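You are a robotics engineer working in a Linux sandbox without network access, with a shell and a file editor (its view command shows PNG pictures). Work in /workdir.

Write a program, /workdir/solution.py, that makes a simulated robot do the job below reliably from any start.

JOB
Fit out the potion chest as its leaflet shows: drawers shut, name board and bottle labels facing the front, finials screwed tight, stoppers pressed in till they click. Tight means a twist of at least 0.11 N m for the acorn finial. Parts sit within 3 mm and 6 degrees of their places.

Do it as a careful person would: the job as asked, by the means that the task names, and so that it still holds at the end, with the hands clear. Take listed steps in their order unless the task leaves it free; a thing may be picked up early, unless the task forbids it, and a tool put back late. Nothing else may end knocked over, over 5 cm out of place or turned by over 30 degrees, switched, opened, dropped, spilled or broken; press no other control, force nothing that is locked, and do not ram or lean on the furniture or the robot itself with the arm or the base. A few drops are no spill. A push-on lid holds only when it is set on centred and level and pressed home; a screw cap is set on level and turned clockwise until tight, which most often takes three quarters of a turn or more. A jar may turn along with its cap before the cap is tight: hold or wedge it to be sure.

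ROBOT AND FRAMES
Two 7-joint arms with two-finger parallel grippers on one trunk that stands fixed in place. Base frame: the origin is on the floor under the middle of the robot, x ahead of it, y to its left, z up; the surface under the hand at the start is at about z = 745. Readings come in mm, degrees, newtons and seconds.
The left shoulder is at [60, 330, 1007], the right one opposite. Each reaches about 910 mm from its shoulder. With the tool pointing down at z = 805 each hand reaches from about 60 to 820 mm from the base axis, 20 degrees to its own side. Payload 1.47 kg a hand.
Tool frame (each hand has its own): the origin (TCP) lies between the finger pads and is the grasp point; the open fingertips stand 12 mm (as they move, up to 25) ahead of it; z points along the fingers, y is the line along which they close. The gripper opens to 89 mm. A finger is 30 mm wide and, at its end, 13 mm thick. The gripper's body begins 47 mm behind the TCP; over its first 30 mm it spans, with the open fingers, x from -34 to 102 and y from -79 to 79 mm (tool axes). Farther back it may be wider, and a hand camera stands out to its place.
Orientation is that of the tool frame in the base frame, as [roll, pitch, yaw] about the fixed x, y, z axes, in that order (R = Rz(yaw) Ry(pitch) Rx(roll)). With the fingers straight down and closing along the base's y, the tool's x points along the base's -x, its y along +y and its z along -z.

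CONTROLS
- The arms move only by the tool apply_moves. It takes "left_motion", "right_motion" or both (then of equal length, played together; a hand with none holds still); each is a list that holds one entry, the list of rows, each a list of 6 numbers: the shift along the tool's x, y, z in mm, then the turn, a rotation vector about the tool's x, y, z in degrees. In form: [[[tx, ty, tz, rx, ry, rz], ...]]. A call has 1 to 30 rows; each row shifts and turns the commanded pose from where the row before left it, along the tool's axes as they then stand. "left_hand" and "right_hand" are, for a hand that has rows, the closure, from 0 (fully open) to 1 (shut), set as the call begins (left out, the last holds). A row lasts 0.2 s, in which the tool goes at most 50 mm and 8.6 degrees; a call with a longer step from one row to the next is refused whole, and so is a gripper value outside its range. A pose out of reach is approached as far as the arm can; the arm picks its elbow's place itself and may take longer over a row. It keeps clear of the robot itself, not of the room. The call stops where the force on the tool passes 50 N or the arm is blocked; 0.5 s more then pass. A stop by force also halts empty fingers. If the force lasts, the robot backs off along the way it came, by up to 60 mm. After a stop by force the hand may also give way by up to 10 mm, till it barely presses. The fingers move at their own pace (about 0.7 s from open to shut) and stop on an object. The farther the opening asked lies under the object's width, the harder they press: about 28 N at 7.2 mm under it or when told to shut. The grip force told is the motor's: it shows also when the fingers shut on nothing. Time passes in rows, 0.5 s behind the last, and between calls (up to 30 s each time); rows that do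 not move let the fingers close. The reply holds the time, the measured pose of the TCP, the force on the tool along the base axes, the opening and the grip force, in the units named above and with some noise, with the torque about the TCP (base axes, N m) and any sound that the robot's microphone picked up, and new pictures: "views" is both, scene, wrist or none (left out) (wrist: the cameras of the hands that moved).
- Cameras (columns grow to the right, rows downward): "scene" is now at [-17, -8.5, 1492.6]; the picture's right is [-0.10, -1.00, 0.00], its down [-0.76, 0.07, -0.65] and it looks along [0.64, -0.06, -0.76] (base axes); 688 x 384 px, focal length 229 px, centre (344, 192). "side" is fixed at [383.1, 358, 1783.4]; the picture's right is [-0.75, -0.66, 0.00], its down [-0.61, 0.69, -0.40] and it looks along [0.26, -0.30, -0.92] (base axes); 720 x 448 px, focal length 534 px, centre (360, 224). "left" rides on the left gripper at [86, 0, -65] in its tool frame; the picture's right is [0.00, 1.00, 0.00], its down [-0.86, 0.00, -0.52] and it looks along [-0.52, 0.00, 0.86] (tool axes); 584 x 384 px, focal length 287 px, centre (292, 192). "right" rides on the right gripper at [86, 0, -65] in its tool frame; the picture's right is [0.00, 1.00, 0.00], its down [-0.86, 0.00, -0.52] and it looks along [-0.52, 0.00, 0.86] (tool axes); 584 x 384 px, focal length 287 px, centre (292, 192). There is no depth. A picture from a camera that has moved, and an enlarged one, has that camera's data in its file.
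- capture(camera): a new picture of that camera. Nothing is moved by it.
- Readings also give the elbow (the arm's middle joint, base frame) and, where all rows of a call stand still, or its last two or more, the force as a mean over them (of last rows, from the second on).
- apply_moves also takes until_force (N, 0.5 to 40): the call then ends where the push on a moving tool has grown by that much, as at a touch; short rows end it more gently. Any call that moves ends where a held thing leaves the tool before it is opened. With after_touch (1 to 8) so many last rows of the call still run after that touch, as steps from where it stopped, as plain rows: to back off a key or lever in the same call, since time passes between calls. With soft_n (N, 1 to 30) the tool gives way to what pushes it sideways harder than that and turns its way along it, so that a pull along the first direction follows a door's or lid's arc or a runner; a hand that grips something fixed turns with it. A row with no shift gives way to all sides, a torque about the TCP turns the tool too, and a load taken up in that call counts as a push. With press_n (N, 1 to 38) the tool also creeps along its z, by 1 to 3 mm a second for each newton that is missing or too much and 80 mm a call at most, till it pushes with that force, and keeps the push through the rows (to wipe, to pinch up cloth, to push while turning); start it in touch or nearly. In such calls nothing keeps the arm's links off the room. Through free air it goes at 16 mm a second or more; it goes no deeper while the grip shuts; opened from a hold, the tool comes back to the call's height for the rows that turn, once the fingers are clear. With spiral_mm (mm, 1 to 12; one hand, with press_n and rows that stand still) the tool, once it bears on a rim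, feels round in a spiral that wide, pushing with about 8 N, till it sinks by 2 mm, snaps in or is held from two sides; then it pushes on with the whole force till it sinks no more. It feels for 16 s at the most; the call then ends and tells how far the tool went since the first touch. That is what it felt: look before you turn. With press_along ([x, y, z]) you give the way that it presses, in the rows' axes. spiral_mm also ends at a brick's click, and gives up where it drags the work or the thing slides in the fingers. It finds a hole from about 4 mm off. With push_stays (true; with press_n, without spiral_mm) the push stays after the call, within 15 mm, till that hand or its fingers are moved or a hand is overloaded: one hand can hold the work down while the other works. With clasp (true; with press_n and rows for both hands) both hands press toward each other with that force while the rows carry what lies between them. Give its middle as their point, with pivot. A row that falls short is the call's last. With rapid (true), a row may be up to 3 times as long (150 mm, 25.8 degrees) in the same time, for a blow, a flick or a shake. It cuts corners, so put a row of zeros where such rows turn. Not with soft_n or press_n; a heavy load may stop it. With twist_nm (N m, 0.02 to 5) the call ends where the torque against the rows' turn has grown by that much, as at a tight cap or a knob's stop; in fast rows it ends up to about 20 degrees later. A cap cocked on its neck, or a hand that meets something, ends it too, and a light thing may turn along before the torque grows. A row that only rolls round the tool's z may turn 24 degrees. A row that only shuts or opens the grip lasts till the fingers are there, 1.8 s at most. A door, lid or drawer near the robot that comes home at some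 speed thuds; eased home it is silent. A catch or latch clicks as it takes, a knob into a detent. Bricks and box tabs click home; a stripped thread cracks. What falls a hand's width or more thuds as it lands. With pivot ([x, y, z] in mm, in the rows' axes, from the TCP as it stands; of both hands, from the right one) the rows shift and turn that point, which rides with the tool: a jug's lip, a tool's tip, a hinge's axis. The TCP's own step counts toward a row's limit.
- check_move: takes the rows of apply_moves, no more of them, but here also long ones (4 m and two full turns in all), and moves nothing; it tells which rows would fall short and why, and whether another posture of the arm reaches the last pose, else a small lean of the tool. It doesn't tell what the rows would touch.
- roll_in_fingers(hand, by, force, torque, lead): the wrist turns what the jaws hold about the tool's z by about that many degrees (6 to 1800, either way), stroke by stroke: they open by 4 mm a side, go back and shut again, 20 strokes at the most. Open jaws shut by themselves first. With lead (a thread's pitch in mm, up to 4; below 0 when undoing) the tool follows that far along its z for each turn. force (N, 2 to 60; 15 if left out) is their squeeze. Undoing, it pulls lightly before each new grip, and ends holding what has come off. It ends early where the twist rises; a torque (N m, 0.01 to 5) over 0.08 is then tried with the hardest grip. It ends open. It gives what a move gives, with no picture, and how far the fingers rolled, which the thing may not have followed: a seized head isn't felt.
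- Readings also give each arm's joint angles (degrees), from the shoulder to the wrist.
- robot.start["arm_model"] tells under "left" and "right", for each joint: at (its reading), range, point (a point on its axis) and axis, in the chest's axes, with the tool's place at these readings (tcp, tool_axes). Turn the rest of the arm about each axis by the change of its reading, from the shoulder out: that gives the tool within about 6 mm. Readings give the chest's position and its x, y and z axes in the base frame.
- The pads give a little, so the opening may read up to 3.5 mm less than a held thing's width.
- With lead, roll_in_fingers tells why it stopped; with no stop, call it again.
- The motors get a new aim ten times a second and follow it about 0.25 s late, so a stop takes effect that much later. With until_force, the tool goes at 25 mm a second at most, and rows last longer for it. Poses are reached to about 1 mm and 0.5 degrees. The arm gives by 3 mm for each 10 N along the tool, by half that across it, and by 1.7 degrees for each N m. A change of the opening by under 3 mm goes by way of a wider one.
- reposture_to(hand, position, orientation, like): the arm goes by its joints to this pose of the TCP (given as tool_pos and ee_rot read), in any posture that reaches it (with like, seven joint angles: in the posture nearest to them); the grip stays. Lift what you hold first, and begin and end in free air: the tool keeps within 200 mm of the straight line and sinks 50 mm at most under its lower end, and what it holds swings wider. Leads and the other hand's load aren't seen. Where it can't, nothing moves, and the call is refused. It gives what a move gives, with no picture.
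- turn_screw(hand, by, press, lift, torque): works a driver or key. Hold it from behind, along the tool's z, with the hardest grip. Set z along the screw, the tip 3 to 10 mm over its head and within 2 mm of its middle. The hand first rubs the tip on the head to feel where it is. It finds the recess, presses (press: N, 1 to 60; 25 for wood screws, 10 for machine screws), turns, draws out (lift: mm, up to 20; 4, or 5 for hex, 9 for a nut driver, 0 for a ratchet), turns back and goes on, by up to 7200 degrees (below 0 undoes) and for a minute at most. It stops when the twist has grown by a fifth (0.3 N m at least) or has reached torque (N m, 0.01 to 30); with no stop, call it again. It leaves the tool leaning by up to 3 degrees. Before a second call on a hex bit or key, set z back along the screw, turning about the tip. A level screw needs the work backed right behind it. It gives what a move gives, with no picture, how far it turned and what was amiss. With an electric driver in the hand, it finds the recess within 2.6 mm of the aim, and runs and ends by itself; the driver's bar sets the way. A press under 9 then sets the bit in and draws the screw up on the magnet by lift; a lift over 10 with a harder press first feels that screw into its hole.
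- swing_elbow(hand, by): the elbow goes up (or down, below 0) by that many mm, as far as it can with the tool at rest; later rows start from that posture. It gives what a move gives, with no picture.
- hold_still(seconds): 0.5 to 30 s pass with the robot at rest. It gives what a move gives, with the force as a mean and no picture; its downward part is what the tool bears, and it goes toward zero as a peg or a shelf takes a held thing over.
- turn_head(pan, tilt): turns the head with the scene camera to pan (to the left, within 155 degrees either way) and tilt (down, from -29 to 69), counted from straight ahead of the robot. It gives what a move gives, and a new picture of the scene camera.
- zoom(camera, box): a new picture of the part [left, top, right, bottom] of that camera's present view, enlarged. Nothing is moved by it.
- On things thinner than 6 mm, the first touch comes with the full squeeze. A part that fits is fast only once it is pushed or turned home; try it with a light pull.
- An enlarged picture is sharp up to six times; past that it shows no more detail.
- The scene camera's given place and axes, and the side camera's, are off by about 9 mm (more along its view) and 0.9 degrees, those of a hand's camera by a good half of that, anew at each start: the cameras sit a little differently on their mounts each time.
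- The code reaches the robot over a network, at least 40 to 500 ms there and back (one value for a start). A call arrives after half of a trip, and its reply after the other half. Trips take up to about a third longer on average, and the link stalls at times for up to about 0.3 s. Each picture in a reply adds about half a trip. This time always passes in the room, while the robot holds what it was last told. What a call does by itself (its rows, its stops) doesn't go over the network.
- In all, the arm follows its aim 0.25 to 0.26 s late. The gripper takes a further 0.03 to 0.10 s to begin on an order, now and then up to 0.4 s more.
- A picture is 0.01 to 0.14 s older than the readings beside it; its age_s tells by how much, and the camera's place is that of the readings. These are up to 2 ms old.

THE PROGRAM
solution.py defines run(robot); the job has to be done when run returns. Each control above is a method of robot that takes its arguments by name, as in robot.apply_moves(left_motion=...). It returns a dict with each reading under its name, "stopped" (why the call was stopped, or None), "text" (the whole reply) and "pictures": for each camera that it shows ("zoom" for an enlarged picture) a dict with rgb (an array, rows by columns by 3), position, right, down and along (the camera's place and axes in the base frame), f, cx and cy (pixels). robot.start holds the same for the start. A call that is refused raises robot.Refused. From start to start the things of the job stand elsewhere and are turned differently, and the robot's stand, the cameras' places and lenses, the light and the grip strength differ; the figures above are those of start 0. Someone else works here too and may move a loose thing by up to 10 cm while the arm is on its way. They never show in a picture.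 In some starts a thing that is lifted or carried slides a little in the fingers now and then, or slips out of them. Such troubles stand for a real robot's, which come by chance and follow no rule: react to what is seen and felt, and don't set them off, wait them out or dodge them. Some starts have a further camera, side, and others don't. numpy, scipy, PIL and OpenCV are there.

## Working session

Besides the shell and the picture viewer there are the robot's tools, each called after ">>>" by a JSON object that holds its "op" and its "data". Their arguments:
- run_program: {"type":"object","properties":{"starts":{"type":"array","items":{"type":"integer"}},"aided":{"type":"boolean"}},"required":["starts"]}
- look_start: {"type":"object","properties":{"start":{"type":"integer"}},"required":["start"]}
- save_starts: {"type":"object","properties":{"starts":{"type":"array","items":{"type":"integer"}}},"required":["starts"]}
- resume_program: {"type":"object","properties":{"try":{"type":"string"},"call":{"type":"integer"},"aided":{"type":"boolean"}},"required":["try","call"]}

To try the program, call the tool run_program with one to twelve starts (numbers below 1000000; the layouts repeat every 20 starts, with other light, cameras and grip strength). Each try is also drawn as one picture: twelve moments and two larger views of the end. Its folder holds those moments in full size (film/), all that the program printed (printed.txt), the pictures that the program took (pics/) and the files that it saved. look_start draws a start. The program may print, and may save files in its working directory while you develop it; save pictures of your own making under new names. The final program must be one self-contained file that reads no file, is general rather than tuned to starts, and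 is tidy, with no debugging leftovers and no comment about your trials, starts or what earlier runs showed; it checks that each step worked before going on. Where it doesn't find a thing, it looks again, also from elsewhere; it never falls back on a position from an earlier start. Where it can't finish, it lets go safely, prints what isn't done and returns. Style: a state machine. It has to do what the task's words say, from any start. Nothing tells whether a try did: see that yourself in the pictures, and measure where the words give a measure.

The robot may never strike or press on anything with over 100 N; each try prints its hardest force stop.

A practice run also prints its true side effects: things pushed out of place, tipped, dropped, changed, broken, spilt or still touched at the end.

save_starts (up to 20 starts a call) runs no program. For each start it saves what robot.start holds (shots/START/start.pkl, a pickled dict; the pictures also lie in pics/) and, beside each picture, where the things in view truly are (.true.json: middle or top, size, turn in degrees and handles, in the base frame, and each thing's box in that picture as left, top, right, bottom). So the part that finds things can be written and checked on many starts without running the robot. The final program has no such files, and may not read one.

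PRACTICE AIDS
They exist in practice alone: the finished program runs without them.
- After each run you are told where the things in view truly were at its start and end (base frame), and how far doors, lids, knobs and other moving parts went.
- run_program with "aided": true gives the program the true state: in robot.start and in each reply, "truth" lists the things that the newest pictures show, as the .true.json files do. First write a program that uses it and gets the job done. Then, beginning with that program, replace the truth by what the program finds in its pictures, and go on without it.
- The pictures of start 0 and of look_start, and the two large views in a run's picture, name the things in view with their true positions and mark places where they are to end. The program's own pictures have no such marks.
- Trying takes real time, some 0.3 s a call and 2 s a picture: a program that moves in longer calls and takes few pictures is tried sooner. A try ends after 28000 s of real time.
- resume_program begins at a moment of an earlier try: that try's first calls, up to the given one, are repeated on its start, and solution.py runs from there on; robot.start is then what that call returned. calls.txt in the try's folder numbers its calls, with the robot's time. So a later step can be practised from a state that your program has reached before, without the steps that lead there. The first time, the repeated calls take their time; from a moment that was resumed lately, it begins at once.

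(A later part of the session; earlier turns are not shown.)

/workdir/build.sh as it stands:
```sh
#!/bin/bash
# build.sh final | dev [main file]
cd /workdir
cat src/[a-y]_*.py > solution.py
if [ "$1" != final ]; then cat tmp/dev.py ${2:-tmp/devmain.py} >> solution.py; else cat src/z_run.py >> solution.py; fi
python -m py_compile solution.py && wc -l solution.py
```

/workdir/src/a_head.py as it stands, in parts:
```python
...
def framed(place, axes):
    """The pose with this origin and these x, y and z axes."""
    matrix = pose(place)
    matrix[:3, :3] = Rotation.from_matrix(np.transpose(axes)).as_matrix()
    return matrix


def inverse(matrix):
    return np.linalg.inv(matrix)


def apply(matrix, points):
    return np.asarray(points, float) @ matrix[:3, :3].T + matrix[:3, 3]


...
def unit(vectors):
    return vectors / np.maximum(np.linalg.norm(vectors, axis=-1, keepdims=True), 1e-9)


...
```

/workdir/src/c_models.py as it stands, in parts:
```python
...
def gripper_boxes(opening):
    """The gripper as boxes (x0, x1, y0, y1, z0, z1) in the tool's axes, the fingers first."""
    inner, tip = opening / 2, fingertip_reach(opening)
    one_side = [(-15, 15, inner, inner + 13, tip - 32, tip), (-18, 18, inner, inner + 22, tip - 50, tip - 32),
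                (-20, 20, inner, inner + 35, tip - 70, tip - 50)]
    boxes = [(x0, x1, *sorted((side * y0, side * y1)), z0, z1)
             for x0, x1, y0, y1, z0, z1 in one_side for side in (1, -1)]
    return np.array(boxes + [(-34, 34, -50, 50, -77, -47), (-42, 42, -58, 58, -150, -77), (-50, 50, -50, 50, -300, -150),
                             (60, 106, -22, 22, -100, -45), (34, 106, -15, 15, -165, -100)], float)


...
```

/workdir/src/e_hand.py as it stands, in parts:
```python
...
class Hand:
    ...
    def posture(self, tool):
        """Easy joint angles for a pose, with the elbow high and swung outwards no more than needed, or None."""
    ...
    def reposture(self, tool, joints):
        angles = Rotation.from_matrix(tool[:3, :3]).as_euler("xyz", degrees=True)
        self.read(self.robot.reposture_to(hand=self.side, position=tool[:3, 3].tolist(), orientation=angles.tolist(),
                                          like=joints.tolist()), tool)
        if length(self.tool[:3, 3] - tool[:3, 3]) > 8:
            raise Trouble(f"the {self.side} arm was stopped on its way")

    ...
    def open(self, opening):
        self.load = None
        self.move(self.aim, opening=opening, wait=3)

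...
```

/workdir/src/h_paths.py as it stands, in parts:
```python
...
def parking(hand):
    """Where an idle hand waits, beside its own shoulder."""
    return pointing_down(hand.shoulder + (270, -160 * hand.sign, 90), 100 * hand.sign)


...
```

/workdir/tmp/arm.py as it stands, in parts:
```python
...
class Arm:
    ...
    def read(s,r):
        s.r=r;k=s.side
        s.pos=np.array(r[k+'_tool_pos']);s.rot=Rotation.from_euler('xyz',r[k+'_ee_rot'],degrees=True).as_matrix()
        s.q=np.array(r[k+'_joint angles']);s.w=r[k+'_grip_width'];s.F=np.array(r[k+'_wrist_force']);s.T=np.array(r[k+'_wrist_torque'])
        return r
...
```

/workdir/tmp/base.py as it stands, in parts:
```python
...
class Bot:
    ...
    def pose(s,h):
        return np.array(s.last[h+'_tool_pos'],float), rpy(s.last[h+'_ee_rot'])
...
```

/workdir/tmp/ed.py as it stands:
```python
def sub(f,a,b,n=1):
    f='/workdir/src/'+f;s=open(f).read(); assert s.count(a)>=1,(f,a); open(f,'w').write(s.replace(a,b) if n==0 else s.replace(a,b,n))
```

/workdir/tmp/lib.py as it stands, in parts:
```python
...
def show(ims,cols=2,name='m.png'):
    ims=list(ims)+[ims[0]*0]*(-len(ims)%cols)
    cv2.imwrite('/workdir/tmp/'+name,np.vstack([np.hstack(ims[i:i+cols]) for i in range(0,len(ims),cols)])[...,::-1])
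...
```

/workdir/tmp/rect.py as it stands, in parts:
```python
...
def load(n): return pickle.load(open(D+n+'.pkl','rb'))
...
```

```bash
cd /workdir; sed -n 260,500p src/j_job.py; cat src/z_run.py; cat tmp/dev.py tmp/devmain.py; cat tmp/resume.py tmp/replay.py
```

```text
            plans = chain([(scene.chest, drag)], ((part, plan_part(scene, self.hands, part)) for part in step))
            self.part, self.plan = next((entry for entry in plans if entry[1]), None) or (
                scene.chest, plan_chest(scene, self.hands, must=True))
        self.part.tries += 1
        if not self.plan or self.part.tries > MOST_TRIES:
            print(f"there is no way to fit the {step[0].name}")
            return State.GIVE_UP
        return State.SHUT if ajar else State.APPROACH

    def approach(self):
        """Brings the open hand over the thing, and makes sure that it is still there."""
        scene, part, grasp = self.scene, self.part, self.plan.grasp
        self.use(self.plan.hand)
        hand, expected = self.hand, self.plan.start
        scene.place(part, expected)
        if part.kind is Kind.DRAWER and self.plan.seat is not None and self.onlooker is not hand:
            self.front_view(apply(self.seat(), part.shape.middle), 190)
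        room = clearance(scene, expected @ grasp.tool, grasp.width + SPARE_OPENING, scene.obstacles(part))
        hand.open(grasp.width + np.clip(2 * room, SPARE_OPENING, 24))
        travel(scene, hand, raised(expected @ grasp.tool, HOVER))
        view = hand.look()
        if part.in_chest is not None:
            self.sight_chest(view)
            return State.GRASP
        if not scene.update(part, [view], turns=part.kind in (Kind.DRAWER, Kind.BOTTLE)):
            raise Trouble(f"the {part.name} is not where it was")
        self.sight_others(view)
        if part.round:
            part.where = upright(part.where[:3, 3], yaw_of(expected))
        if part.kind is Kind.BOTTLE and apply(inverse(part.where), view.camera[:3, 3])[1] > -25:
            # The label is out of sight: look for it a third of a turn farther on.
            spins = [spun(part.where, angle) for angle in range(0, 360, part.period)]
            part.where = min(spins, key=lambda spin: abs(wrap(yaw_of(spin) - yaw_of(expected) - 120)))
        shift, turn = difference(expected, part.where)
        in_reach = taking(scene, hand, grasp, part.where, scene.obstacles(part)) < np.inf
        return State.GRASP if in_reach and length(shift) < 12 and length(turn) < 12 and not scene.missing() else State.CHOOSE

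    def grasp(self):
        """Lowers the fingers round the thing, centres them and shuts them."""
        scene, hand, part, grasp = self.scene, self.hand, self.part, self.plan.grasp
        hand.move(raised(part.where @ grasp.tool, HOVER))
        if not hand.move(part.where @ grasp.tool, step=5, until_force=TOUCH):
            raise Trouble(f"the fingers met something on their way down to the {part.name}")
        score, where = scene.fit(part, part.where, [hand.look()], 4, turns=False)
        if score < PRESENT:
            part.seen = False
            raise Trouble(f"the {part.name} is not between the fingers")
        scene.place(part, where)
        hand.settle(where @ grasp.tool, 0.7)
        hand.shut()
        if abs(hand.opening - grasp.width) > 4:
            part.seen = False
            raise Trouble(f"the fingers did not shut on the {part.name} as they should")
        hand.take(part)
        if part.round and part.in_chest is not None and self.outside() < part.entry - 2.5:
            return State.SCREW if part.kind is Kind.FINIAL else State.PRESS
        part.in_chest = None
        return State.DRAG if part is scene.chest else State.LIFT

    def drag(self):
        """Slides the chest over the board."""
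        scene, hand = self.scene, self.hand
        arrived = hand.follow([self.tool_for(where) for where in drag_path(scene, self.plan.spot)], until_force=15)
        scene.place(scene.chest, scene.resting(scene.chest, scene.chest.where))
        self.let_go(HOVER)
        self.sight_chest(hand.look())
        self.onlooker = None
        if not arrived:
            raise Trouble("the chest caught on something")
        return State.CHOOSE

    def lift(self):
        """Lifts the part clear, and sees how it is held."""
        if not self.hand.shift(HOVER * UP, step=5, until_force=12):
            raise Trouble(f"the {self.part.name} is stuck")
        self.sight_load(self.hand.look())
        return State.SET_DOWN if self.plan.seat is None else State.ALIGN

    def set_down(self):
        """Stands the part on the board, to be taken again another way."""
        scene, hand, part, spot = self.scene, self.hand, self.part, self.plan.spot
        travel(scene, hand, self.tool_for(raised(spot, HOVER)))
        view = hand.look()
        self.sight_load(view)
        self.sight_others(view)
        if not hand.move(self.tool_for(raised(spot, 5)), step=5, until_force=TOUCH):
            raise Trouble(f"the {part.name} met something on its way down")
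        hand.settle(self.tool_for(raised(spot, 3)), 1.0)
        hand.shift(-8 * UP, step=1, until_force=TOUCH)
        scene.place(part, scene.resting(part, part.where))
        self.let_go(HOVER)
        return State.CHOOSE

    def align(self):
        """Carries the part to the chest and lines it up with its seat, measuring both in the same pictures."""
        scene, hand, part = self.scene, self.hand, self.part
        travel(scene, hand, self.tool_for(part.stops(self.seat())[0]))
        for stop in (0, 1):
            view = hand.look()
            self.sight_load(view)
            if stop == 0 or part.kind is not Kind.DRAWER:
                self.sight_chest(view)
            if part.host and not self.sight_fitting(part.host, view):
                raise Trouble(f"the {part.host.name} is not in its socket")
            if stop == 0:
                hand.move(self.tool_for(part.stops(self.seat())[0]))
                if not hand.move(self.tool_for(part.stops(self.seat())[1]), step=5, until_force=TOUCH):
                    raise Trouble(f"the {part.name} met something on its way to the chest")
        return State.INSERT

    def insert(self):
        """Pushes the part in along its way; where it meets a rim, tries again a little to the side."""
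        scene, hand, part, seat = self.scene, self.hand, self.part, self.seat()
        across, hand.sounds = np.array([(1, 0, 0), np.cross(part.way, (1, 0, 0))]), ""
        for probe in PROBES:
            line = seat @ pose(probe @ across)
            hand.settle(self.tool_for(part.out(line, part.entry + 2.5)), 0.45, seat[:3, :3] @ part.way)
            goal = part.out(line, part.short - (0 if part.kind is Kind.DRAWER else 3))
            hand.move(self.tool_for(goal), step=1.5, until_force=TOUCH + 1)
            if self.outside() < part.entry - 2.5:
                break
            hand.move(self.tool_for(part.out(line, part.entry + 2.5)))
        else:
            raise Trouble(f"the {part.name} does not go in")
        for _ in range(4):
            if self.outside() < part.short + 1.2:
                break
            hand.move(self.tool_for(part.out(part.where, part.short - 2 - self.outside())), step=1.5, until_force=TOUCH + 1)
        if self.outside() > part.short + 3.5:
            raise Trouble(f"the {part.name} sticks on its way in")
        part.in_chest = inverse(scene.chest.where) @ part.where
        if part.kind is Kind.FINIAL:
            return State.SCREW
        if part.kind is Kind.STOPPER:
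            return State.PRESS
        self.let_go(HOVER)
        if part.kind is not Kind.DRAWER:
            return State.CHECK
        self.plan = plan_push(scene, [hand, self.other(hand)], part)
        return State.SHUT

    def shut(self):
        """Pushes the drawer home by its knob, with the shut fingers."""
        self.use(self.plan.hand)
        scene, hand, part, push, seat = self.scene, self.hand, self.part, self.plan.grasp.tool, self.seat()
        hand.shut()
        travel(scene, hand, raised(self.plan.start, HOVER) @ push)
        if not hand.move(self.plan.start @ push, step=5, until_force=TOUCH):
            raise Trouble(f"the fingers met something before the {part.name}")
        hand.move(part.out(seat, 6) @ push, step=4, until_force=TOUCH + 1)
        hand.move(part.out(seat, -5) @ push, step=1, until_force=TOUCH + 1)
        left = apply(inverse(seat) @ hand.tool @ inverse(push), (0, 0, 0)) @ part.way
        scene.place(part, part.out(seat, left if left > 4 else 0))
        hand.move(part.out(part.where, 12) @ push, step=10)
        hand.shift(HOVER * UP)
        return State.CHECK

    def screw(self):
        """Rolls the finial down its stud till it is tight."""
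        scene, hand, part = self.scene, self.hand, self.part
        for _ in range(6):
            hand.roll(720, force=15, torque=FINIAL_TORQUE, lead=FINIAL_PITCH)
            if hand.stopped:
                break
        tight = "torque asked" in hand.stopped
        scene.place(part, scene.chest.where @ self.plan.seat)
        hand.shift(50 * UP)
        if not tight:
            raise Trouble(f"the {part.name} does not tighten")
        return State.CHECK

    def press(self):
        """Presses the stopper till it clicks, harder where it does not."""
        hand, part = self.hand, self.part
        for force in (8, 15, 25):
            hand.shift(-10 * UP, step=1, until_force=force)
            clicked = "snap" in hand.sounds or "click" in hand.sounds
            if clicked:
                break
        self.scene.place(part, self.seat())
        self.let_go(45)
        if not clicked and part.tries < 3:
            raise Trouble(f"the {part.name} did not click")
        return State.CHECK

    def check(self):
        """Looks from the chest's front whether the part sits in its place."""
        part = self.part
        if not self.sight_fitting(part, self.front_view(part.middle, 190), turns=part.kind is not Kind.DRAWER):
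            part.seen, part.in_chest = False, None
            raise Trouble(f"the {part.name} is not in the chest")
        if not part.seated:
            raise Trouble(f"the {part.name} does not sit in its place")
        part.done = True
        return State.CHOOSE

    def inspect(self):
        """Looks the whole chest over, one half after the other, for a part that has left its place since."""
        scene = self.scene
        for side in (-1, 1):
            view = self.front_view(apply(scene.chest.where, (50 * side, 0, 110)), 240)
            for part in [part for part in scene.parts if side * part.seat[0, 3] >= 0]:
                if not (self.sight_fitting(part, view) and part.seated):
                    self.part, part.done = part, False
                    part.tries += 1
                    return State.CHECK if part.tries <= MOST_TRIES else State.GIVE_UP
        return State.FINISH

    def recover(self):
        """Backs the hand away from what went wrong; it keeps a part that is free to come along."""
        scene, hand = self.scene, self.hand
        part = hand.load
        if part and part.way != (0, 0, 1) and gap(scene.chest.where, bounds(scene.chest.shape), apply(part.where, part.shape.corners)) < 5:
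            hand.move(self.tool_for(part.out(part.where, part.entry + 8 - self.outside())), step=3, until_force=10)
        if part is scene.chest or part and part.in_chest is not None:
            self.let_go(0)
        elif not part and hand.opening < 80:
            hand.open(hand.opening + 12)
        if clearance(scene, hand.tool, hand.opening, scene.obstacles(hand.load), hand.load, hand.hold) < 30:
            higher, _ = lifted(hand, hand.tool, hand.tool[2, 3] + 60) or (raised(hand.tool, 60), None)
            if not hand.move(higher, step=5, until_force=12):
                self.let_go(60)
        return State.CHOOSE

    def give_up(self):
        """Stands what the working hand still holds on the board."""
        if self.hand.load:
            self.plan = plan_rest(self.scene, self.hand)
            self.set_down()
        return State.FINISH

    def finish(self):
        """Tells what is not done and takes the hands clear."""
        waiting = [part.name for part in self.scene.parts if not part.done]
        print("not done: " + ", ".join(waiting) if waiting else "the chest is fitted out")
        if self.hand.load:
            self.hand.shift(-300 * UP, step=5, until_force=TOUCH)
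            self.let_go(HOVER)
        self.park(self.hand)
        return State.END


def run(robot):
    Job(robot).run()


# ======== dev wrapper ========
import pickle, time, traceback, sys, copy
np.set_printoptions(precision=2, suppress=True, linewidth=200)
LOG = None
def note(*a):
    global LOG
    LOG = LOG or open('trace.txt', 'w')
    print(*a, file=LOG, flush=True)
class Rec:
    def __init__(s, robot):
        s._r = robot; s.Refused = robot.Refused; s.start = robot.start; s.log = []; s.n = 0; s.t = 0; s.truth = {}
    def __getattr__(s, name):
        f = getattr(s._r, name)
        def call(**kw):
            s.n += 1
            try: r = f(**kw)
            except s.Refused as e:
                s.log.append((name, kw, str(e))); note(s.n, '   REFUSED', name, e); raise
            s.log.append((name, kw, r)); s.t = r.get('time', s.t)
            k = kw.get('hand') or ('left' if 'left_motion' in kw else 'right')
            if name in ('capture', 'zoom'): note(s.n, 'capture', kw['camera'])
            elif kw.get('views'): note(s.n, 'capture', k, [(t['name'][:12], t['centre'], t['yaw'], t.get('tilt')) for t in r.get('truth', []) if length(np.array(t['centre']) - r[k + '_tool_pos']) < 65 and 'project' not in t['name']] or '', r['stopped'] or '')
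            else:
                extra = [l.replace('the force on the tool changed by as much as was asked','TOUCH')[:70] for l in r['text'].split('\n') if not l.startswith(('left_', 'right_', 'chest ', 'head ', 'time:', 'left joints', 'right joints'))]
                note(s.n, f'{s.t:.0f}s', name[:5], k[0], np.array(r[k + '_tool_pos']), 'F', np.array(r[k + '_wrist_force']), 'w', r[k + '_grip_width'], 'J7', r[k + '_joint angles'][6], kw.get('until_force', ''), extra or '')
            return r
        return call
def instrument():
    fit, run = Scene.fit, Job.run
    def fit2(self, part, where, views, reach, *a, **k):
        score, out = fit(self, part, where, views, reach, *a, **k)
        if len(views) == 1:
            d = inverse(where) @ out
            note('      fit', part.name, f'{score:.2f}', apply(d, part.shape.middle) - part.shape.middle, rotation_of(d), '@', apply(out, part.shape.middle), f'{yaw_of(out):.1f}')
        return score, out
    Scene.fit = fit2
    sl = Job.sight_load
    def sl2(self, view):
        h0 = self.hand.hold; sl(self, view); d = self.hand.hold; s = self.part.shape
        T = [t for t in self.hand.reply.get('truth', []) if length(np.array(t['centre']) - self.part.middle) < 15]
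        note('      hold', apply(d, s.middle) - apply(h0, s.middle), rotation_of(d @ inverse(h0)), *([' true-est', (np.array(T[0]['centre']) - self.part.middle) @ self.hand.tool[:3, :3], T[0].get('tilt'), f'{tilt_of(self.part.where):.0f}'] if T else []))
    Job.sight_load = sl2
    sight = Scene.in_sight
    def sight2(self, part, view):
        r = sight(self, part, view)
        if r[1] > 0.6 and r[0] < 0.2: note('      in_sight', part.name, f'{r[0]:.2f} {r[1]:.2f}')
        return r
    Scene.in_sight = sight2
    for st in State:
        if st is State.END: continue
        def wrap_(f, st=st):
            def g(self):
                STATES.append((self.robot.n, st.name, snapshot(self)))
                note(f'== {st.name} call {self.robot.n} {self.part.name if self.part else ""} {self.hand.side} cpu {time.process_time():.0f}')
                try: return f(self)
                except Trouble as e: note('   TROUBLE', e); raise
            return g
        setattr(Job, st.name.lower(), wrap_(getattr(Job, st.name.lower())))
STATES = []
def snapshot(job):
    allp = [job.scene.chest] + job.scene.parts
    ix = lambda p: None if p is None else allp.index(p)
    pl = job.plan
    return copy.deepcopy(dict(board=job.scene.board.where,
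        parts=[{k: v for k, v in vars(p).items() if k not in ('shape', 'grasps', 'host', 'kind', 'name', 'seat', 'way', 'entry', 'short', 'period')} for p in allp],
        hands=[dict(eye=vars(h.eye), load=ix(h.load), hold=h.hold, held_width=h.held_width, aim=h.aim) for h in job.hands],
        hand=job.hands.index(job.hand), part=ix(job.part), surveyed=job.surveyed, onlooker=job.onlooker and job.hands.index(job.onlooker), cal=[job.hands.index(h) for h in job.calibrated],
        plan=pl and dict(vars(pl), hand=job.hands.index(pl.hand), grasp=vars(pl.grasp))))
def restore(job, S):
    allp = [job.scene.chest] + job.scene.parts
    job.scene.board.where = S['board']
    for p, d in zip(allp, S['parts']): vars(p).update(d)
    for h, d in zip(job.hands, S['hands']):
        vars(h.eye).update(d['eye']); h.load = None if d['load'] is None else allp[d['load']]; h.hold, h.held_width, h.aim = d['hold'], d['held_width'], d['aim']
    job.surveyed = S.get('surveyed', True); job.hand = job.hands[S['hand']]; job.part = None if S['part'] is None else allp[S['part']]; job.calibrated = [job.hands[i] for i in S['cal']]
    job.onlooker = None if S.get('onlooker') is None else job.hands[S['onlooker']]
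    pl = S['plan']; job.plan = pl and Plan(**dict(pl, hand=job.hands[pl['hand']], grasp=Grasp(**pl['grasp'])))
def run(robot):
    rec = Rec(robot); t0 = time.time(); instrument()
    try: dev_main(rec)
    except BaseException: traceback.print_exc(file=sys.stdout)
    pickle.dump((rec.start, rec.log), open('log.pkl', 'wb')); pickle.dump(STATES, open('states.pkl', 'wb'))
    print(f'real {time.time() - t0:.0f} cpu {time.process_time():.0f} sim {rec.t:.0f} calls {rec.n}')
def dev_main(robot):
    Job(robot).run()
"resume.py RUN CALL [STATE]: builds a dev solution.py that goes on from the last state change at or before CALL"
import sys,glob,pickle,base64,zlib,os,numpy as np
d=glob.glob(f'/workdir/runs/{sys.argv[1]}*/')[0];start,log=pickle.load(open(d+'log.pkl','rb'));states=pickle.load(open(d+'states.pkl','rb'))
n,st,S=[x for x in states if x[0]<=int(sys.argv[2]) and (len(sys.argv)<4 or x[1]==sys.argv[3])][-1]
start=dict(start,pictures={k:dict(p,rgb=p['rgb'][::16,::16].copy()) for k,p in start['pictures'].items()});start.pop('truth',None)
last=[{k:v for k,v in r.items() if k not in('pictures','truth')} for _,_,r in log[:n] if not isinstance(r,str) and 'left_tool_pos' in r][-1]
def plain(x):
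    if isinstance(x,np.ndarray): return {'__a':x.tolist(),'t':str(x.dtype)}
    if isinstance(x,np.generic): return x.item()
    if isinstance(x,dict): return {k:plain(v) for k,v in x.items()}
    if isinstance(x,(list,tuple)): return [plain(v) for v in x]
    return x
blob=base64.b64encode(zlib.compress(pickle.dumps(plain((start,last,S))))).decode()
open('/workdir/tmp/resmain.py','w').write(f'''def dev_main(robot):
    import base64, zlib
    def back(x):
        if isinstance(x, dict): return np.array(x['__a'], x['t']) if '__a' in x else {{k: back(v) for k, v in x.items()}}
        return [back(v) for v in x] if isinstance(x, list) else x
    start, last, S = back(pickle.loads(zlib.decompress(base64.b64decode("{blob}"))))
    robot.start = start; robot.n = {n}; robot.log = [('past', {{}}, last)] * {n}
    job = Job(robot)
    for h in job.hands: h.read(last)
    restore(job, S); job.run(State.{st})
''')
os.system('/workdir/build.sh dev tmp/resmain.py');print('resume',os.path.basename(d[:-1]),'call',n,st)
"replay(run, index or (state,nth)) -> job restored at that state with a robot that replays the log"
from lib import *
exec(compile(open('/workdir/tmp/dev.py').read(),'dev.py','exec'),globals())
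LOG=sys.stdout
class Replay:
    Refused=Refused
    def __init__(s,run):
        s.start,s.log=pickle.load(open(glob.glob(f'/workdir/runs/{run}*/log.pkl')[0],'rb'));s.n=0
        s.states=pickle.load(open(glob.glob(f'/workdir/runs/{run}*/states.pkl')[0],'rb'))
    def __getattr__(s,name):
        def call(**kw):
            if s.n>=len(s.log) or s.log[s.n][0]!=name: raise SystemExit(f'diverged at {s.n+1}: {name} {str(kw)[:200]}')
            s.n+=1;r=s.log[s.n-1][2]
            if isinstance(r,str): raise Refused(r)
            return r
        return call
def job_at(run,call,name=None):
    R=Replay(run);job=Job(R);n,st,S=[x for x in R.states if x[0]<=call and name in(None,x[1])][-1];R.n=n
    last=[r for _,_,r in R.log[:n] if not isinstance(r,str) and 'left_tool_pos' in r]
    for h in job.hands: h.read(last[-1] if last else R.start)
    restore(job,S);return job,State[st]
def side_of(entry):
    n,kw,r=entry
    if isinstance(r,str): return None
    return kw['camera'] if n=='capture' else ('left' if 'left_motion' in kw else 'right') if kw.get('views') else None
def view_at(job,call):
    R=job.robot;r=R.log[call-1][2];h=[h for h in job.hands if h.side==side_of(R.log[call-1])][0]
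    h.read([r for _,_,r in R.log[:call] if not isinstance(r,str) and 'left_tool_pos' in r][-1]);v=h.view(r);v.truth=r.get('truth');return v
```

```bash
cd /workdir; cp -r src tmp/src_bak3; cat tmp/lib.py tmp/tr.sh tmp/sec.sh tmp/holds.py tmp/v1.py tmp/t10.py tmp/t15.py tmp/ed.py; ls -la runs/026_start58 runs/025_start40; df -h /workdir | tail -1
```

```text
import glob,pickle,json,sys,os,time
for _f in sorted(glob.glob('/workdir/src/[a-y]_*.py')): exec(compile(open(_f).read(),_f,'exec'),globals())
np.set_printoptions(precision=2,suppress=True,linewidth=200)
sys.path.insert(0,'/workdir/tmp')
CAM=np.eye(4);CAM[:3,:3]=np.array([[0,1,0],[-.8555,0,-.5177],[-.5177,0,.8555]]).T;CAM[:3,3]=(86,0,-65)
SH={'potion chest':chest_shape(),'potions name board':name_board_shape(),'acorn finial':finial_shape(),'cork stopper':stopper_shape()}
for c in('pink','cream','blue'): SH[c+' chest drawer']=drawer_shape(c)
for c in BOTTLES: SH[c+' potion bottle']=bottle_shape(c)
def mkview(p,eye,w=89):
    v=View(p,eye);v.tool=v.nominal@inverse(CAM);v.blinds=[Body(finger_shape(round(w)),v.tool)];return v
def truebodies(T):
    out=[]
    for t in T:
        if t['name'] in SH and not t.get('tilt'):
            s=SH[t['name']];W=upright((0,0,0),t['yaw']);W[:3,3]=np.array(t['centre'])-apply(W,s.middle)
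            if abs(W[2,3]-754.3)<1.5: W[2,3]=754.3
            b=Body(s,W);b.name=t['name'];out.append(b)
    return out
def overlay(v,bodies,others=(),k=2):
    im=cv2.resize(np.uint8(np.clip(v.image,0,255)),None,fx=k,fy=k,interpolation=cv2.INTER_CUBIC)
    for b in bodies:
        P,n,f,w=match_edges(b,v,[o for o in (*bodies,*others) if o is not b],2)
        U=v.project(apply(b.where,P))
        for u,e,ww in zip(U,np.abs(((U-f)*n).sum(1)),w):
            cv2.circle(im,(int(u[0]*k),int(u[1]*k)),1 if k>1 else 0,(0,255,0) if e<.9 and ww>.05 else (255,0,0),-1)
    return im
def show(ims,cols=2,name='m.png'):
    ims=list(ims)+[ims[0]*0]*(-len(ims)%cols)
    cv2.imwrite('/workdir/tmp/'+name,np.vstack([np.hstack(ims[i:i+cols]) for i in range(0,len(ims),cols)])[...,::-1])
PAL=np.array([(200,170,110),(150,150,160),(0,0,0),(130,85,40),(40,130,40),(255,255,210),(255,150,190),(40,90,255),(255,220,0),(150,0,220),(0,220,220),(255,120,0),(220,0,0),(90,30,30)])
def classes(v):
    P=colour_table()[v.cells];return np.uint8(P@PAL[:P.shape[-1]]+(1-P.sum(-1,keepdims=True))*np.array([255,255,255]))
class Refused(Exception): pass
def logviews(run):
    "views of a logged run in order: (call number, side, view); hands"
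    start,log=pickle.load(open(f'/workdir/runs/{run}/log.pkl','rb'))
    class R: pass
    R.start=start;H={k:Hand(R,k) for k in('left','right')};V=[]
    for i,(n,kw,r) in enumerate(log):
        if isinstance(r,str): continue
        if n=='capture' and kw['camera'] in H: v=H[kw['camera']].view(r);v.side=kw['camera'];v.call=i+1;v.truth=r.get('truth');v.opening=H[v.side].opening;V.append(v)
        elif 'left_tool_pos' in r: [h.read(r) for h in H.values()]
    return H,V
def errors(sc,T):
    E=[]
    for p in sc.things():
        b=min(T,key=lambda t:length(t['centre']-p.middle));E.append([*(p.middle-b['centre']),0 if p.round else wrap(yaw_of(p.where)-b['yaw'])])
    return np.array(E)
#!/bin/bash
# tr.sh RUN from to : trace between call numbers
awk -v a=$2 -v b=${3:-99999} '/^[0-9]/{n=$1} /^==/{n=$4} n>=a && n<=b' /workdir/runs/$1*/trace.txt | sed 's/  */ /g; s/stopped in row \([0-9]*\) ([a-z]* hand): /r\1 /; s/; the commanded.*//' | cut -c1-170
#!/bin/bash
# sec.sh RUN PATTERN before after [nth] : trace round a line
f=$(ls -d /workdir/runs/$1*)/trace.txt
n=$(grep -n "$2" $f | sed -n "${5:-1}p" | cut -d: -f1)
sed -n "$((n-$3)),$((n+$4))p" $f | sed 's/  */ /g; s/\[ /[/g; s/stopped in row \([0-9]*\) ([a-z]* hand): /r\1 /; s/; the commanded.*//; s/ apply//; s/ cpu .*//; s/ [0-9]*s / /' | cut -c1-${W:-135}
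import re,sys,glob,numpy as np
for f in sorted(glob.glob(f'/workdir/runs/{sys.argv[1]}*/trace.txt')):
    st='';N=0
    for l in open(f):
        if l.startswith('=='): st=' '.join(l.split()[1:-3]).replace('call ','')
        if l.startswith('      hold'):
            v=[np.array(x.split(),float) for x in re.findall(r'\[(.*?)\]',l)];N+=1
            tl=l.split(']')[-1].split()
            big=np.abs(v[0]).max()>1.6 or abs(v[1][1])>1.5 or (len(v)>2 and (np.abs(v[2]).max()>2.4 or abs(int(tl[0])-int(tl[1]))>2))
            if big and ('name' not in st or len(sys.argv)>2): print(f.split('/')[-2][9:],st,v[0].round(1),round(v[1][1],1),'T',v[2].round(1) if len(v)>2 else '',*tl)
from replay import *
run=sys.argv[1];ims=[];k=2 if len(sys.argv)==3 else 1
for call in map(int,sys.argv[2:]):
    R=Replay(run);later=([x for x in R.states if x[0]>=call] or R.states[-1:])[0]
    job=Job(R);restore(job,later[2]);held=[(h,h.load) for h in job.hands]
    for h in job.hands: h.load=None
    v=view_at(job,call)
    for h,p in held:
        if p: p.where=h.tool@h.hold
    ims+=[overlay(v,job.scene.things(),k=k)]+([classes(v)] if k==1 else [])
show(ims,1 if k==2 else 2)
from replay import *
R=Replay(sys.argv[1]);job=Job(R);ims=[]
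for c in map(int,sys.argv[2:]):
    v=view_at(job,c);print(v.eye.gain);ims+=[np.uint8(np.clip(v.image,0,255)),classes(v)]
show(ims,2)
from lib import *
for run,call,tools in (('026_start58',252,[(643.7,62.5,862),(638.2,59.5,890.8),(640,60,880)]),):
    St=pickle.load(open(f'/workdir/runs/{run}/states.pkl','rb'));n,st,S=[x for x in St if x[0]<=call][-1]
    sc=Scene();allp=[sc.chest]+sc.parts;sc.board.where=S['board']
    for p,d in zip(allp,S['parts']): vars(p).update(d)
    aim=S['hands'][1]['aim'];print(st,sc.chest.middle,yaw_of(sc.chest.where),yaw_of(aim),allp[5].middle)
    for t in tools:
        T=aim.copy();T[:3,3]=t;P=np.vstack([apply(p.where,p.shape.cloud) for p in allp[:6]]);L=apply(inverse(T),P);r=np.hypot(*L[:,:2].T);print(gap(T,gripper_boxes(33.8),P),L[np.argsort(r)[:3]].round())
def sub(f,a,b,n=1):
    f='/workdir/src/'+f;s=open(f).read(); assert s.count(a)>=1,(f,a); open(f,'w').write(s.replace(a,b) if n==0 else s.replace(a,b,n))
runs/025_start40:
total 23756
drwxr-xr-x  2 agent agent     4096 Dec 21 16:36 .
drwxr-xr-x 47 agent agent     4096 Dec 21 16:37 ..
-rw-r--r--  1 agent agent     3447 Jan  1  1970 calls.txt
-rw-r--r--  1 agent agent  1348152 Jan  1  1970 film.png
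-rw-r--r--  1 agent agent 22648711 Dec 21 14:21 log.pkl
-rw-r--r--  1 agent agent      715 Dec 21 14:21 printed.txt
-rw-r--r--  1 agent agent    94053 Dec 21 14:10 solution.py
-rw-r--r--  1 agent agent   189755 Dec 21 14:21 states.pkl
-rw-r--r--  1 agent agent    16642 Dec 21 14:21 trace.txt

runs/026_start58:
total 2320
drwxr-xr-x  2 agent agent    4096 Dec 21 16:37 .
drwxr-xr-x 47 agent agent    4096 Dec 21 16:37 ..
-rw-r--r--  1 agent agent   14408 Jan  1  1970 calls.txt
-rw-r--r--  1 agent agent 1289876 Jan  1  1970 film.png
-rw-r--r--  1 agent agent     506 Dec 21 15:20 printed.txt
-rw-r--r--  1 agent agent   95684 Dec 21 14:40 solution.py
-rw-r--r--  1 agent agent  863665 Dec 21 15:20 states.pkl
-rw-r--r--  1 agent agent   93467 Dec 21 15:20 trace.txt
/dev/vda        252G  2.3G   79G   3% /
```

View /workdir/start0/pics/000_scene.png

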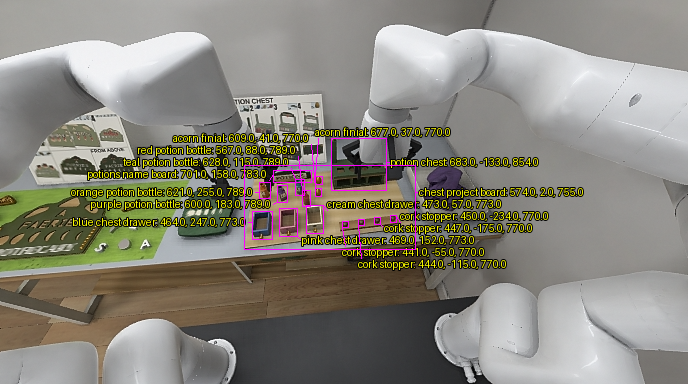

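```bash
cd /workdir; python - <<'E'
s=open('tmp/dev.py').read()
s=s.replace("""    pickle.dump((rec.start, rec.log), open('log.pkl', 'wb'));""","""    for _, _, r in rec.log:
        for p in (r.get('pictures', {}) if isinstance(r, dict) else {}).values(): p['rgb'] = None
    pickle.dump((rec.start, rec.log), open('log.pkl', 'wb'));""")
open('tmp/dev.py','w').write(s)
E
cat > tmp/expmain.py <<'E'
def dev_main(robot):
    job = Job(robot); L, R = job.hands
    job.scene.board.where = pose((500, 0, 754))
    L.reposture(parking(L), L.posture(parking(L)))
    robot.turn_head(pan=0, tilt=30)
    out = []
    for opening in (33, 89):
      R.open(opening)
      for roll in (0, 90, 180, 270):
        z = np.array([0, 1., 0]); d = unit(np.array([470., 0, -270])); u = np.cross(z, d)
        x = np.cos(np.radians(roll)) * u + np.sin(np.radians(roll)) * d
        T = framed((450, 100, 1220), [x, np.cross(z, x), z])
        try: r = robot.reposture_to(hand='right', position=T[:3, 3].tolist(), orientation=Rotation.from_matrix(T[:3, :3]).as_euler('xyz', degrees=True).tolist())
        except robot.Refused as e: print(e); continue
        R.read(r)
        r = robot.zoom(camera='scene', box=[304, 142, 484, 242]); out.append((R.tool, R.opening, dict(r['pictures']['zoom'])))
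        if opening == 89 and roll == 90: break
    pickle.dump(out, open('grip.pkl', 'wb'))
E
./build.sh dev tmp/expmain.py
```

```text
1954 solution.py
```

>>> {"op": "run_program", "data": {"starts": [8]}}

```text
start 8: the program ran to its end; ended at 31 s after 16 calls; force stops 0; side effects: none; picture: runs/027_start8/film.png
truly, at the start (base frame, mm): potion chest middle [520.0, -80.0, 854.0], turned -90.0 degrees; pink chest drawer middle [319.0, 215.0, 773.0], turned -90.0 degrees; cream chest drawer middle [319.0, 120.0, 773.0], turned -90.0 degrees; blue chest drawer middle [319.0, 310.0, 773.0], turned -90.0 degrees; potions name board middle [552.0, 210.0, 783.0], turned -90.0 degrees; purple potion bottle middle [452.0, 240.0, 789.0], turned -65.0 degrees; teal potion bottle middle [477.0, 170.0, 789.0], turned -120.0 degrees; orange potion bottle middle [477.0, 310.0, 789.0], turned -105.0 degrees; red potion bottle middle [406.0, 172.0, 789.0], turned 50.0 degrees; acorn finial middle [447.0, 90.0, 770.0], turned 90.0 degrees; acorn finial middle [509.0, 82.0, 770.0], turned 140.0 degrees; cork stopper middle [282.0, 10.0, 770.0], turned 90.0 degrees; cork stopper middle [282.0, -50.0, 770.0], turned 90.0 degrees; cork stopper middle [282.0, -110.0, 770.0], turned 90.0 degrees; cork stopper middle [282.0, -170.0, 770.0], turned 90.0 degrees; chest project board middle [417.0, 60.0, 755.0], turned -90.0 degrees
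truly, at the end (base frame, mm): potion chest middle [520.0, -80.0, 854.0], turned -90.0 degrees; pink chest drawer middle [319.0, 215.0, 773.0], turned -90.0 degrees; cream chest drawer middle [319.0, 120.0, 773.0], turned -90.0 degrees; blue chest drawer middle [319.0, 310.0, 773.0], turned -90.0 degrees; potions name board middle [552.0, 210.0, 783.0], turned -90.0 degrees; purple potion bottle middle [452.0, 240.0, 789.0], turned -65.0 degrees; teal potion bottle middle [477.0, 170.0, 789.0], turned -120.0 degrees; orange potion bottle middle [477.0, 310.0, 789.0], turned -105.0 degrees; red potion bottle middle [406.0, 172.0, 789.0], turned 50.0 degrees; acorn finial middle [447.0, 90.0, 770.0], turned 90.0 degrees; acorn finial middle [509.0, 82.0, 770.0], turned 140.0 degrees; cork stopper middle [282.0, 10.0, 770.0], turned 90.0 degrees; cork stopper middle [282.0, -50.0, 770.0], turned 90.0 degrees; cork stopper middle [282.0, -110.0, 770.0], turned 90.0 degrees; cork stopper middle [282.0, -170.0, 770.0], turned 90.0 degrees; folded green t-shirt middle [407.0, 505.0, 776.0], turned -89.0 degrees
real 19 cpu 1 sim 30 calls 16
```

```bash
cd /workdir; ls runs/027_start8 runs/027_start8/pics; cat runs/027_start8/trace.txt | cut -c1-150; cat > tmp/t16.py <<'E'
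from lib import *
out=pickle.load(open(glob.glob('/workdir/runs/027*/grip.pkl')[0],'rb'));ims=[]
for T,w,p in out:
    C=framed(p['position'],[p[a] for a in('right','down','along')]);im=np.ascontiguousarray(p['rgb']);print(im.shape,p['f'])
    def pr(P): l=apply(inverse(C),P);return np.array([p['cx'],p['cy']])+p['f']*l[:,:2]/l[:,2:]
    for b in gripper_boxes(w):
        U=pr(apply(T,box(*b)));cv2.polylines(im,[cv2.convexHull(np.int32(U))],True,(0,255,0),1)
    ims.append(im)
show(ims,2)
E
cd tmp; python t16.py
```

```text
runs/027_start8:
calls.txt
film
film.png
grip.pkl
log.pkl
pics
printed.txt
solution.py
states.pkl
trace.txt

runs/027_start8/pics:
000_left.json
000_left.png
000_right.json
000_right.png
000_scene.json
000_scene.png
000_side.json
000_side.png
002_scene.json
002_scene.png
006_zoom.json
006_zoom.png
008_zoom.json
008_zoom.png
011_zoom.json
011_zoom.png
013_zoom.json
013_zoom.png
017_zoom.json
017_zoom.png
019_zoom.json
019_zoom.png
1 4s repos l [ 329.8  490.2 1097.1] F [ 0.5 -0.1 -0.2] w 88.8 J7 -129.9  
2 5s turn_ r [ 382.5  -83.6 1103.3] F [0.4 0.5 0.2] w 88.8 J7 -141.4  
3 7s apply r [ 382.5  -83.6 1103.3] F [0.4 1.2 0.5] w 32.5 J7 -141.4  
4 12s repos r [ 450.6   99.8 1220.2] F [1.  0.7 0. ] w 32.5 J7 95.6  
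5 capture scene
6 15s repos r [ 450.6   99.9 1219.7] F [ 0.  -0.2  0.1] w 32.5 J7 5.7  
7 capture scene
8 17s repos r [ 449.8   99.9 1219.7] F [-0.3  0.3 -0.1] w 32.5 J7 -84.4  
9 capture scene
10 20s repos r [ 449.9  100.4 1219.4] F [0.5 0.  0.6] w 32.5 J7 -171.0  
11 capture scene
12 22s apply r [ 450.1  100.1 1219.6] F [ 0.4 -0.1  0.1] w 88.2 J7 -170.9  
13 28s repos r [ 450.1  100.1 1220.4] F [-0.1 -0.7 -0.5] w 88.2 J7 95.5  
14 capture scene
15 30s repos r [ 450.4  100.3 1220. ] F [-0.9  1.4  0.7] w 88.2 J7 5.7  
16 capture scene
(384, 688, 3) 1143.5
(384, 688, 3) 1143.5
(384, 688, 3) 1143.5
(384, 688, 3) 1143.5
(384, 688, 3) 1143.5
(384, 688, 3) 1143.5
```

View /workdir/tmp/m.png

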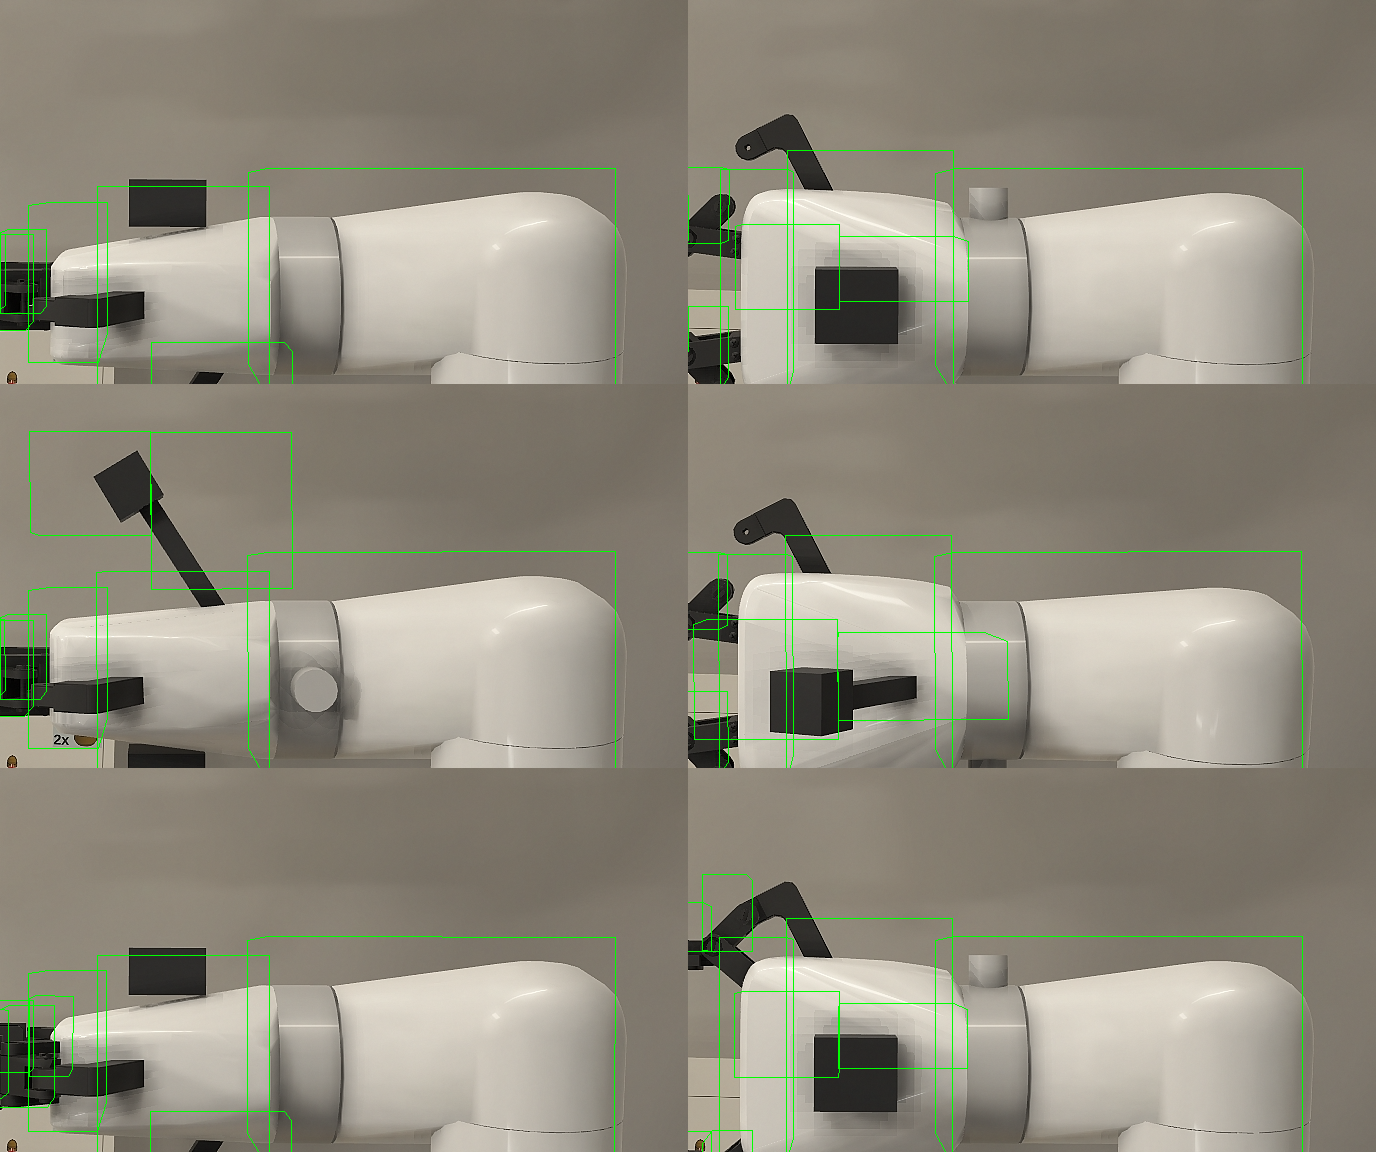

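```bash
cd /workdir/tmp; python - <<'E'
from ed import sub
sub('c_models.py','''    return np.array(boxes + [(-34, 34, -50, 50, -77, -47), (-42, 42, -58, 58, -150, -77), (-50, 50, -50, 50, -300, -150),
                             (60, 106, -22, 22, -100, -45), (34, 106, -15, 15, -165, -100)], float)''','''    body = [(-30, 30, -52, 52, -84, -47), (-40, 40, -54, 54, -155, -84), (-50, 50, -50, 50, -310, -155)]
    knuckles, plug = (-9, 9, -89, 89, -94, -44), (-57, -30, -20, 20, -124, -81)
    camera = [(66, 112, -21, 21, -104, -56), (34, 100, -12, 12, -135, -88)]
    return np.array(boxes + body + [knuckles, plug] + camera, float)''')
E
cat ../runs/027_start8/calls.txt | head -20; cd ..; W=200 tmp/sec.sh 026_start50 REFUSED 8 14; echo; W=200 tmp/sec.sh 026_start58 REFUSED 6 22
```

```text
1 3.5 s reposture_to
2 4.8 s turn_head
3 6.8 s apply_moves
4 12.2 s reposture_to
5 12.2 s zoom
6 14.8 s reposture_to
7 14.8 s zoom
8 17.4 s reposture_to
9 17.4 s zoom
10 19.9 s reposture_to
11 19.9 s zoom
12 21.9 s apply_moves
13 27.9 s reposture_to
14 27.9 s zoom
15 30.5 s reposture_to
16 30.5 s zoom
362 l [638.9 153. 912.6] F [-1.2 0.5 -1.2] w 18.6 J7 77.8 12 
363 capture left [('teal potion ', [638.0, 151.0, 867.0], 151.0, 0)] 
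 fit teal bottle 1.42 [0.13 0.09 0.01] [0.27 0.13 -0.22] @ [638.26 149.76 867.33] 150.0
 fit teal bottle 1.44 [0.19 -0.08 0.25] [0.65 0.49 -0.16] @ [638.29 149.93 867.56] 150.1
 hold [-0.07 -0.14 0. ] [-0.03 -0.29 0.24] true-est [1.12 -0.66 0.09] 0 0
== ALIGN call 363 teal bottle left
364 repos l [639.3 152.8 1002.3] F [-0.7 -0.9 -0.6] w 18.6 J7 80.4 
365 repos l [638.7 152.9 1092.8] F [0.6 0.9 0.1] w 18.6 J7 83.6 
366 REFUSED reposture_to it found no way there; nothing moved
== RECOVER call 366 teal bottle left
== CHOOSE call 366 teal bottle left
== ALIGN call 366 teal bottle left
367 REFUSED reposture_to it found no way there; nothing moved
== RECOVER call 367 teal bottle left
== CHOOSE call 367 teal bottle left
== SET_DOWN call 367 teal bottle left
368 repos l [639.4 152.6 912.3] F [-0.3 -0.1 0.1] w 18.6 J7 77.6 
369 capture left [('teal potion ', [639.0, 150.0, 867.0], 151.0, 0)] 
 fit teal bottle 1.42 [-0.01 0.04 0.01] [0.15 0.06 -0. ] @ [638.75 149.31 867.13] 150.0
 fit teal bottle 1.45 [0.04 -0.1 0.19] [0.36 0.37 0.03] @ [638.77 149.47 867.32] 150.1
 hold [-0.05 0.01 0. ] [-0.03 -0.15 0.01] true-est [0.74 0. -0.02] 0 0
370 l [638.9 152.3 839.4] F [0.2 -0.2 -1. ] w 18.6 J7 76.0 3.0 
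371 l [639.1 152. 834.3] F [0.6 0.1 -0.2] w 18.6 J7 75.8 3.0 ['r7 TOUCH

 fit orange bottle 1.39 [-0.25 0.22 0.05] [0.28 -0.04 0.08] @ [587.14 291.54 867.12] -106.0
 fit orange bottle 1.40 [-0.21 -0.76 1.15] [1.25 -0.21 -0.11] @ [586.19 291.77 868.22] -106.2
 hold [-0.22 0.25 -0. ] [0.02 -0.28 -0.09] true-est [0.28 0.4 0.06] 0 0
== ALIGN call 397 orange bottle left
398 repos l [583.7 293.2 992.8] F [-1.1 -0.5 -0.5] w 19.3 J7 164.8 ['stops so far: 2, the hardest at 50 N']
399 repos l [583.5 292.8 1071.8] F [0. -0.1 0.3] w 19.3 J7 165.7 ['stops so far: 2, the hardest at 50 N']
400 REFUSED reposture_to it found no way there; nothing moved
== RECOVER call 400 orange bottle left
== CHOOSE call 400 orange bottle left
== ALIGN call 400 orange bottle left
401 REFUSED reposture_to it found no way there; nothing moved
== RECOVER call 401 orange bottle left
== CHOOSE call 401 orange bottle left
== SET_DOWN call 401 orange bottle left
402 repos l [589.8 282.6 912.5] F [-0.1 0.6 -0.1] w 19.3 J7 4.1 ['stops so far: 2, the hardest at 50 N']
403 capture left [('orange potio', [587.0, 283.0, 867.0], 95.0, 0)] 
 fit orange bottle 1.17 [-0.1 -0.33 -0.07] [0.36 -0.71 3.48] @ [586.33 282.69 867.03] 93.7
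 fit orange bottle 1.20 [0. -1.22 0.97] [1.75 -0.32 3.91] @ [587.23 282.8 868.07] 94.1
 hold [0.34 0.1 0. ] [-0.02 -0.37 -3.55] true-est [0.66 -0.31 -0.1 ] 0 1
404 l [589.1 283.2 838.7] F [0.2 -0.3 -0.5] w 19.3 J7 0.7 3.0 ['stops so far: 2, the hardest at 50 N']
405 l [588.5 283.1 834.3] F [0.9 -0.4 0. ] w 19.3 J7 0.7 3.0 ['stops so far: 2, the hardest at 50 N', 'r8 TOUCH
406 l [588.5 283.1 834.3] F [0.5 -0.4 -0.1] w 28.9 J7 0.7 ['stops so far: 2, the hardest at 50 N']
407 l [588.5 283.3 912.4] F [-0.5 -0.4 0. ] w 29.1 J7 0.8 ['stops so far: 2, the hardest at 50 N']
== CHOOSE call 407 orange bottle left
== APPROACH call 407 orange bottle left
408 l [588.8 284. 912.3] F [-0.2 0.4 0.5] w 44.0 J7 0.7 ['stops so far: 2, the hardest at 50 N']
409 repos l [589.3 284.3 913.1] F [-1. 0.6 0.9] w 44.0 J7 12.4 ['stops so far: 2, the hardest at 50 N']
410 capture left 
 fit orange bottle 1.36 [0.19 -0.64 -0. ] [0. -0. 2.89] @ [586.23 283.1 789.07] 93.0
```

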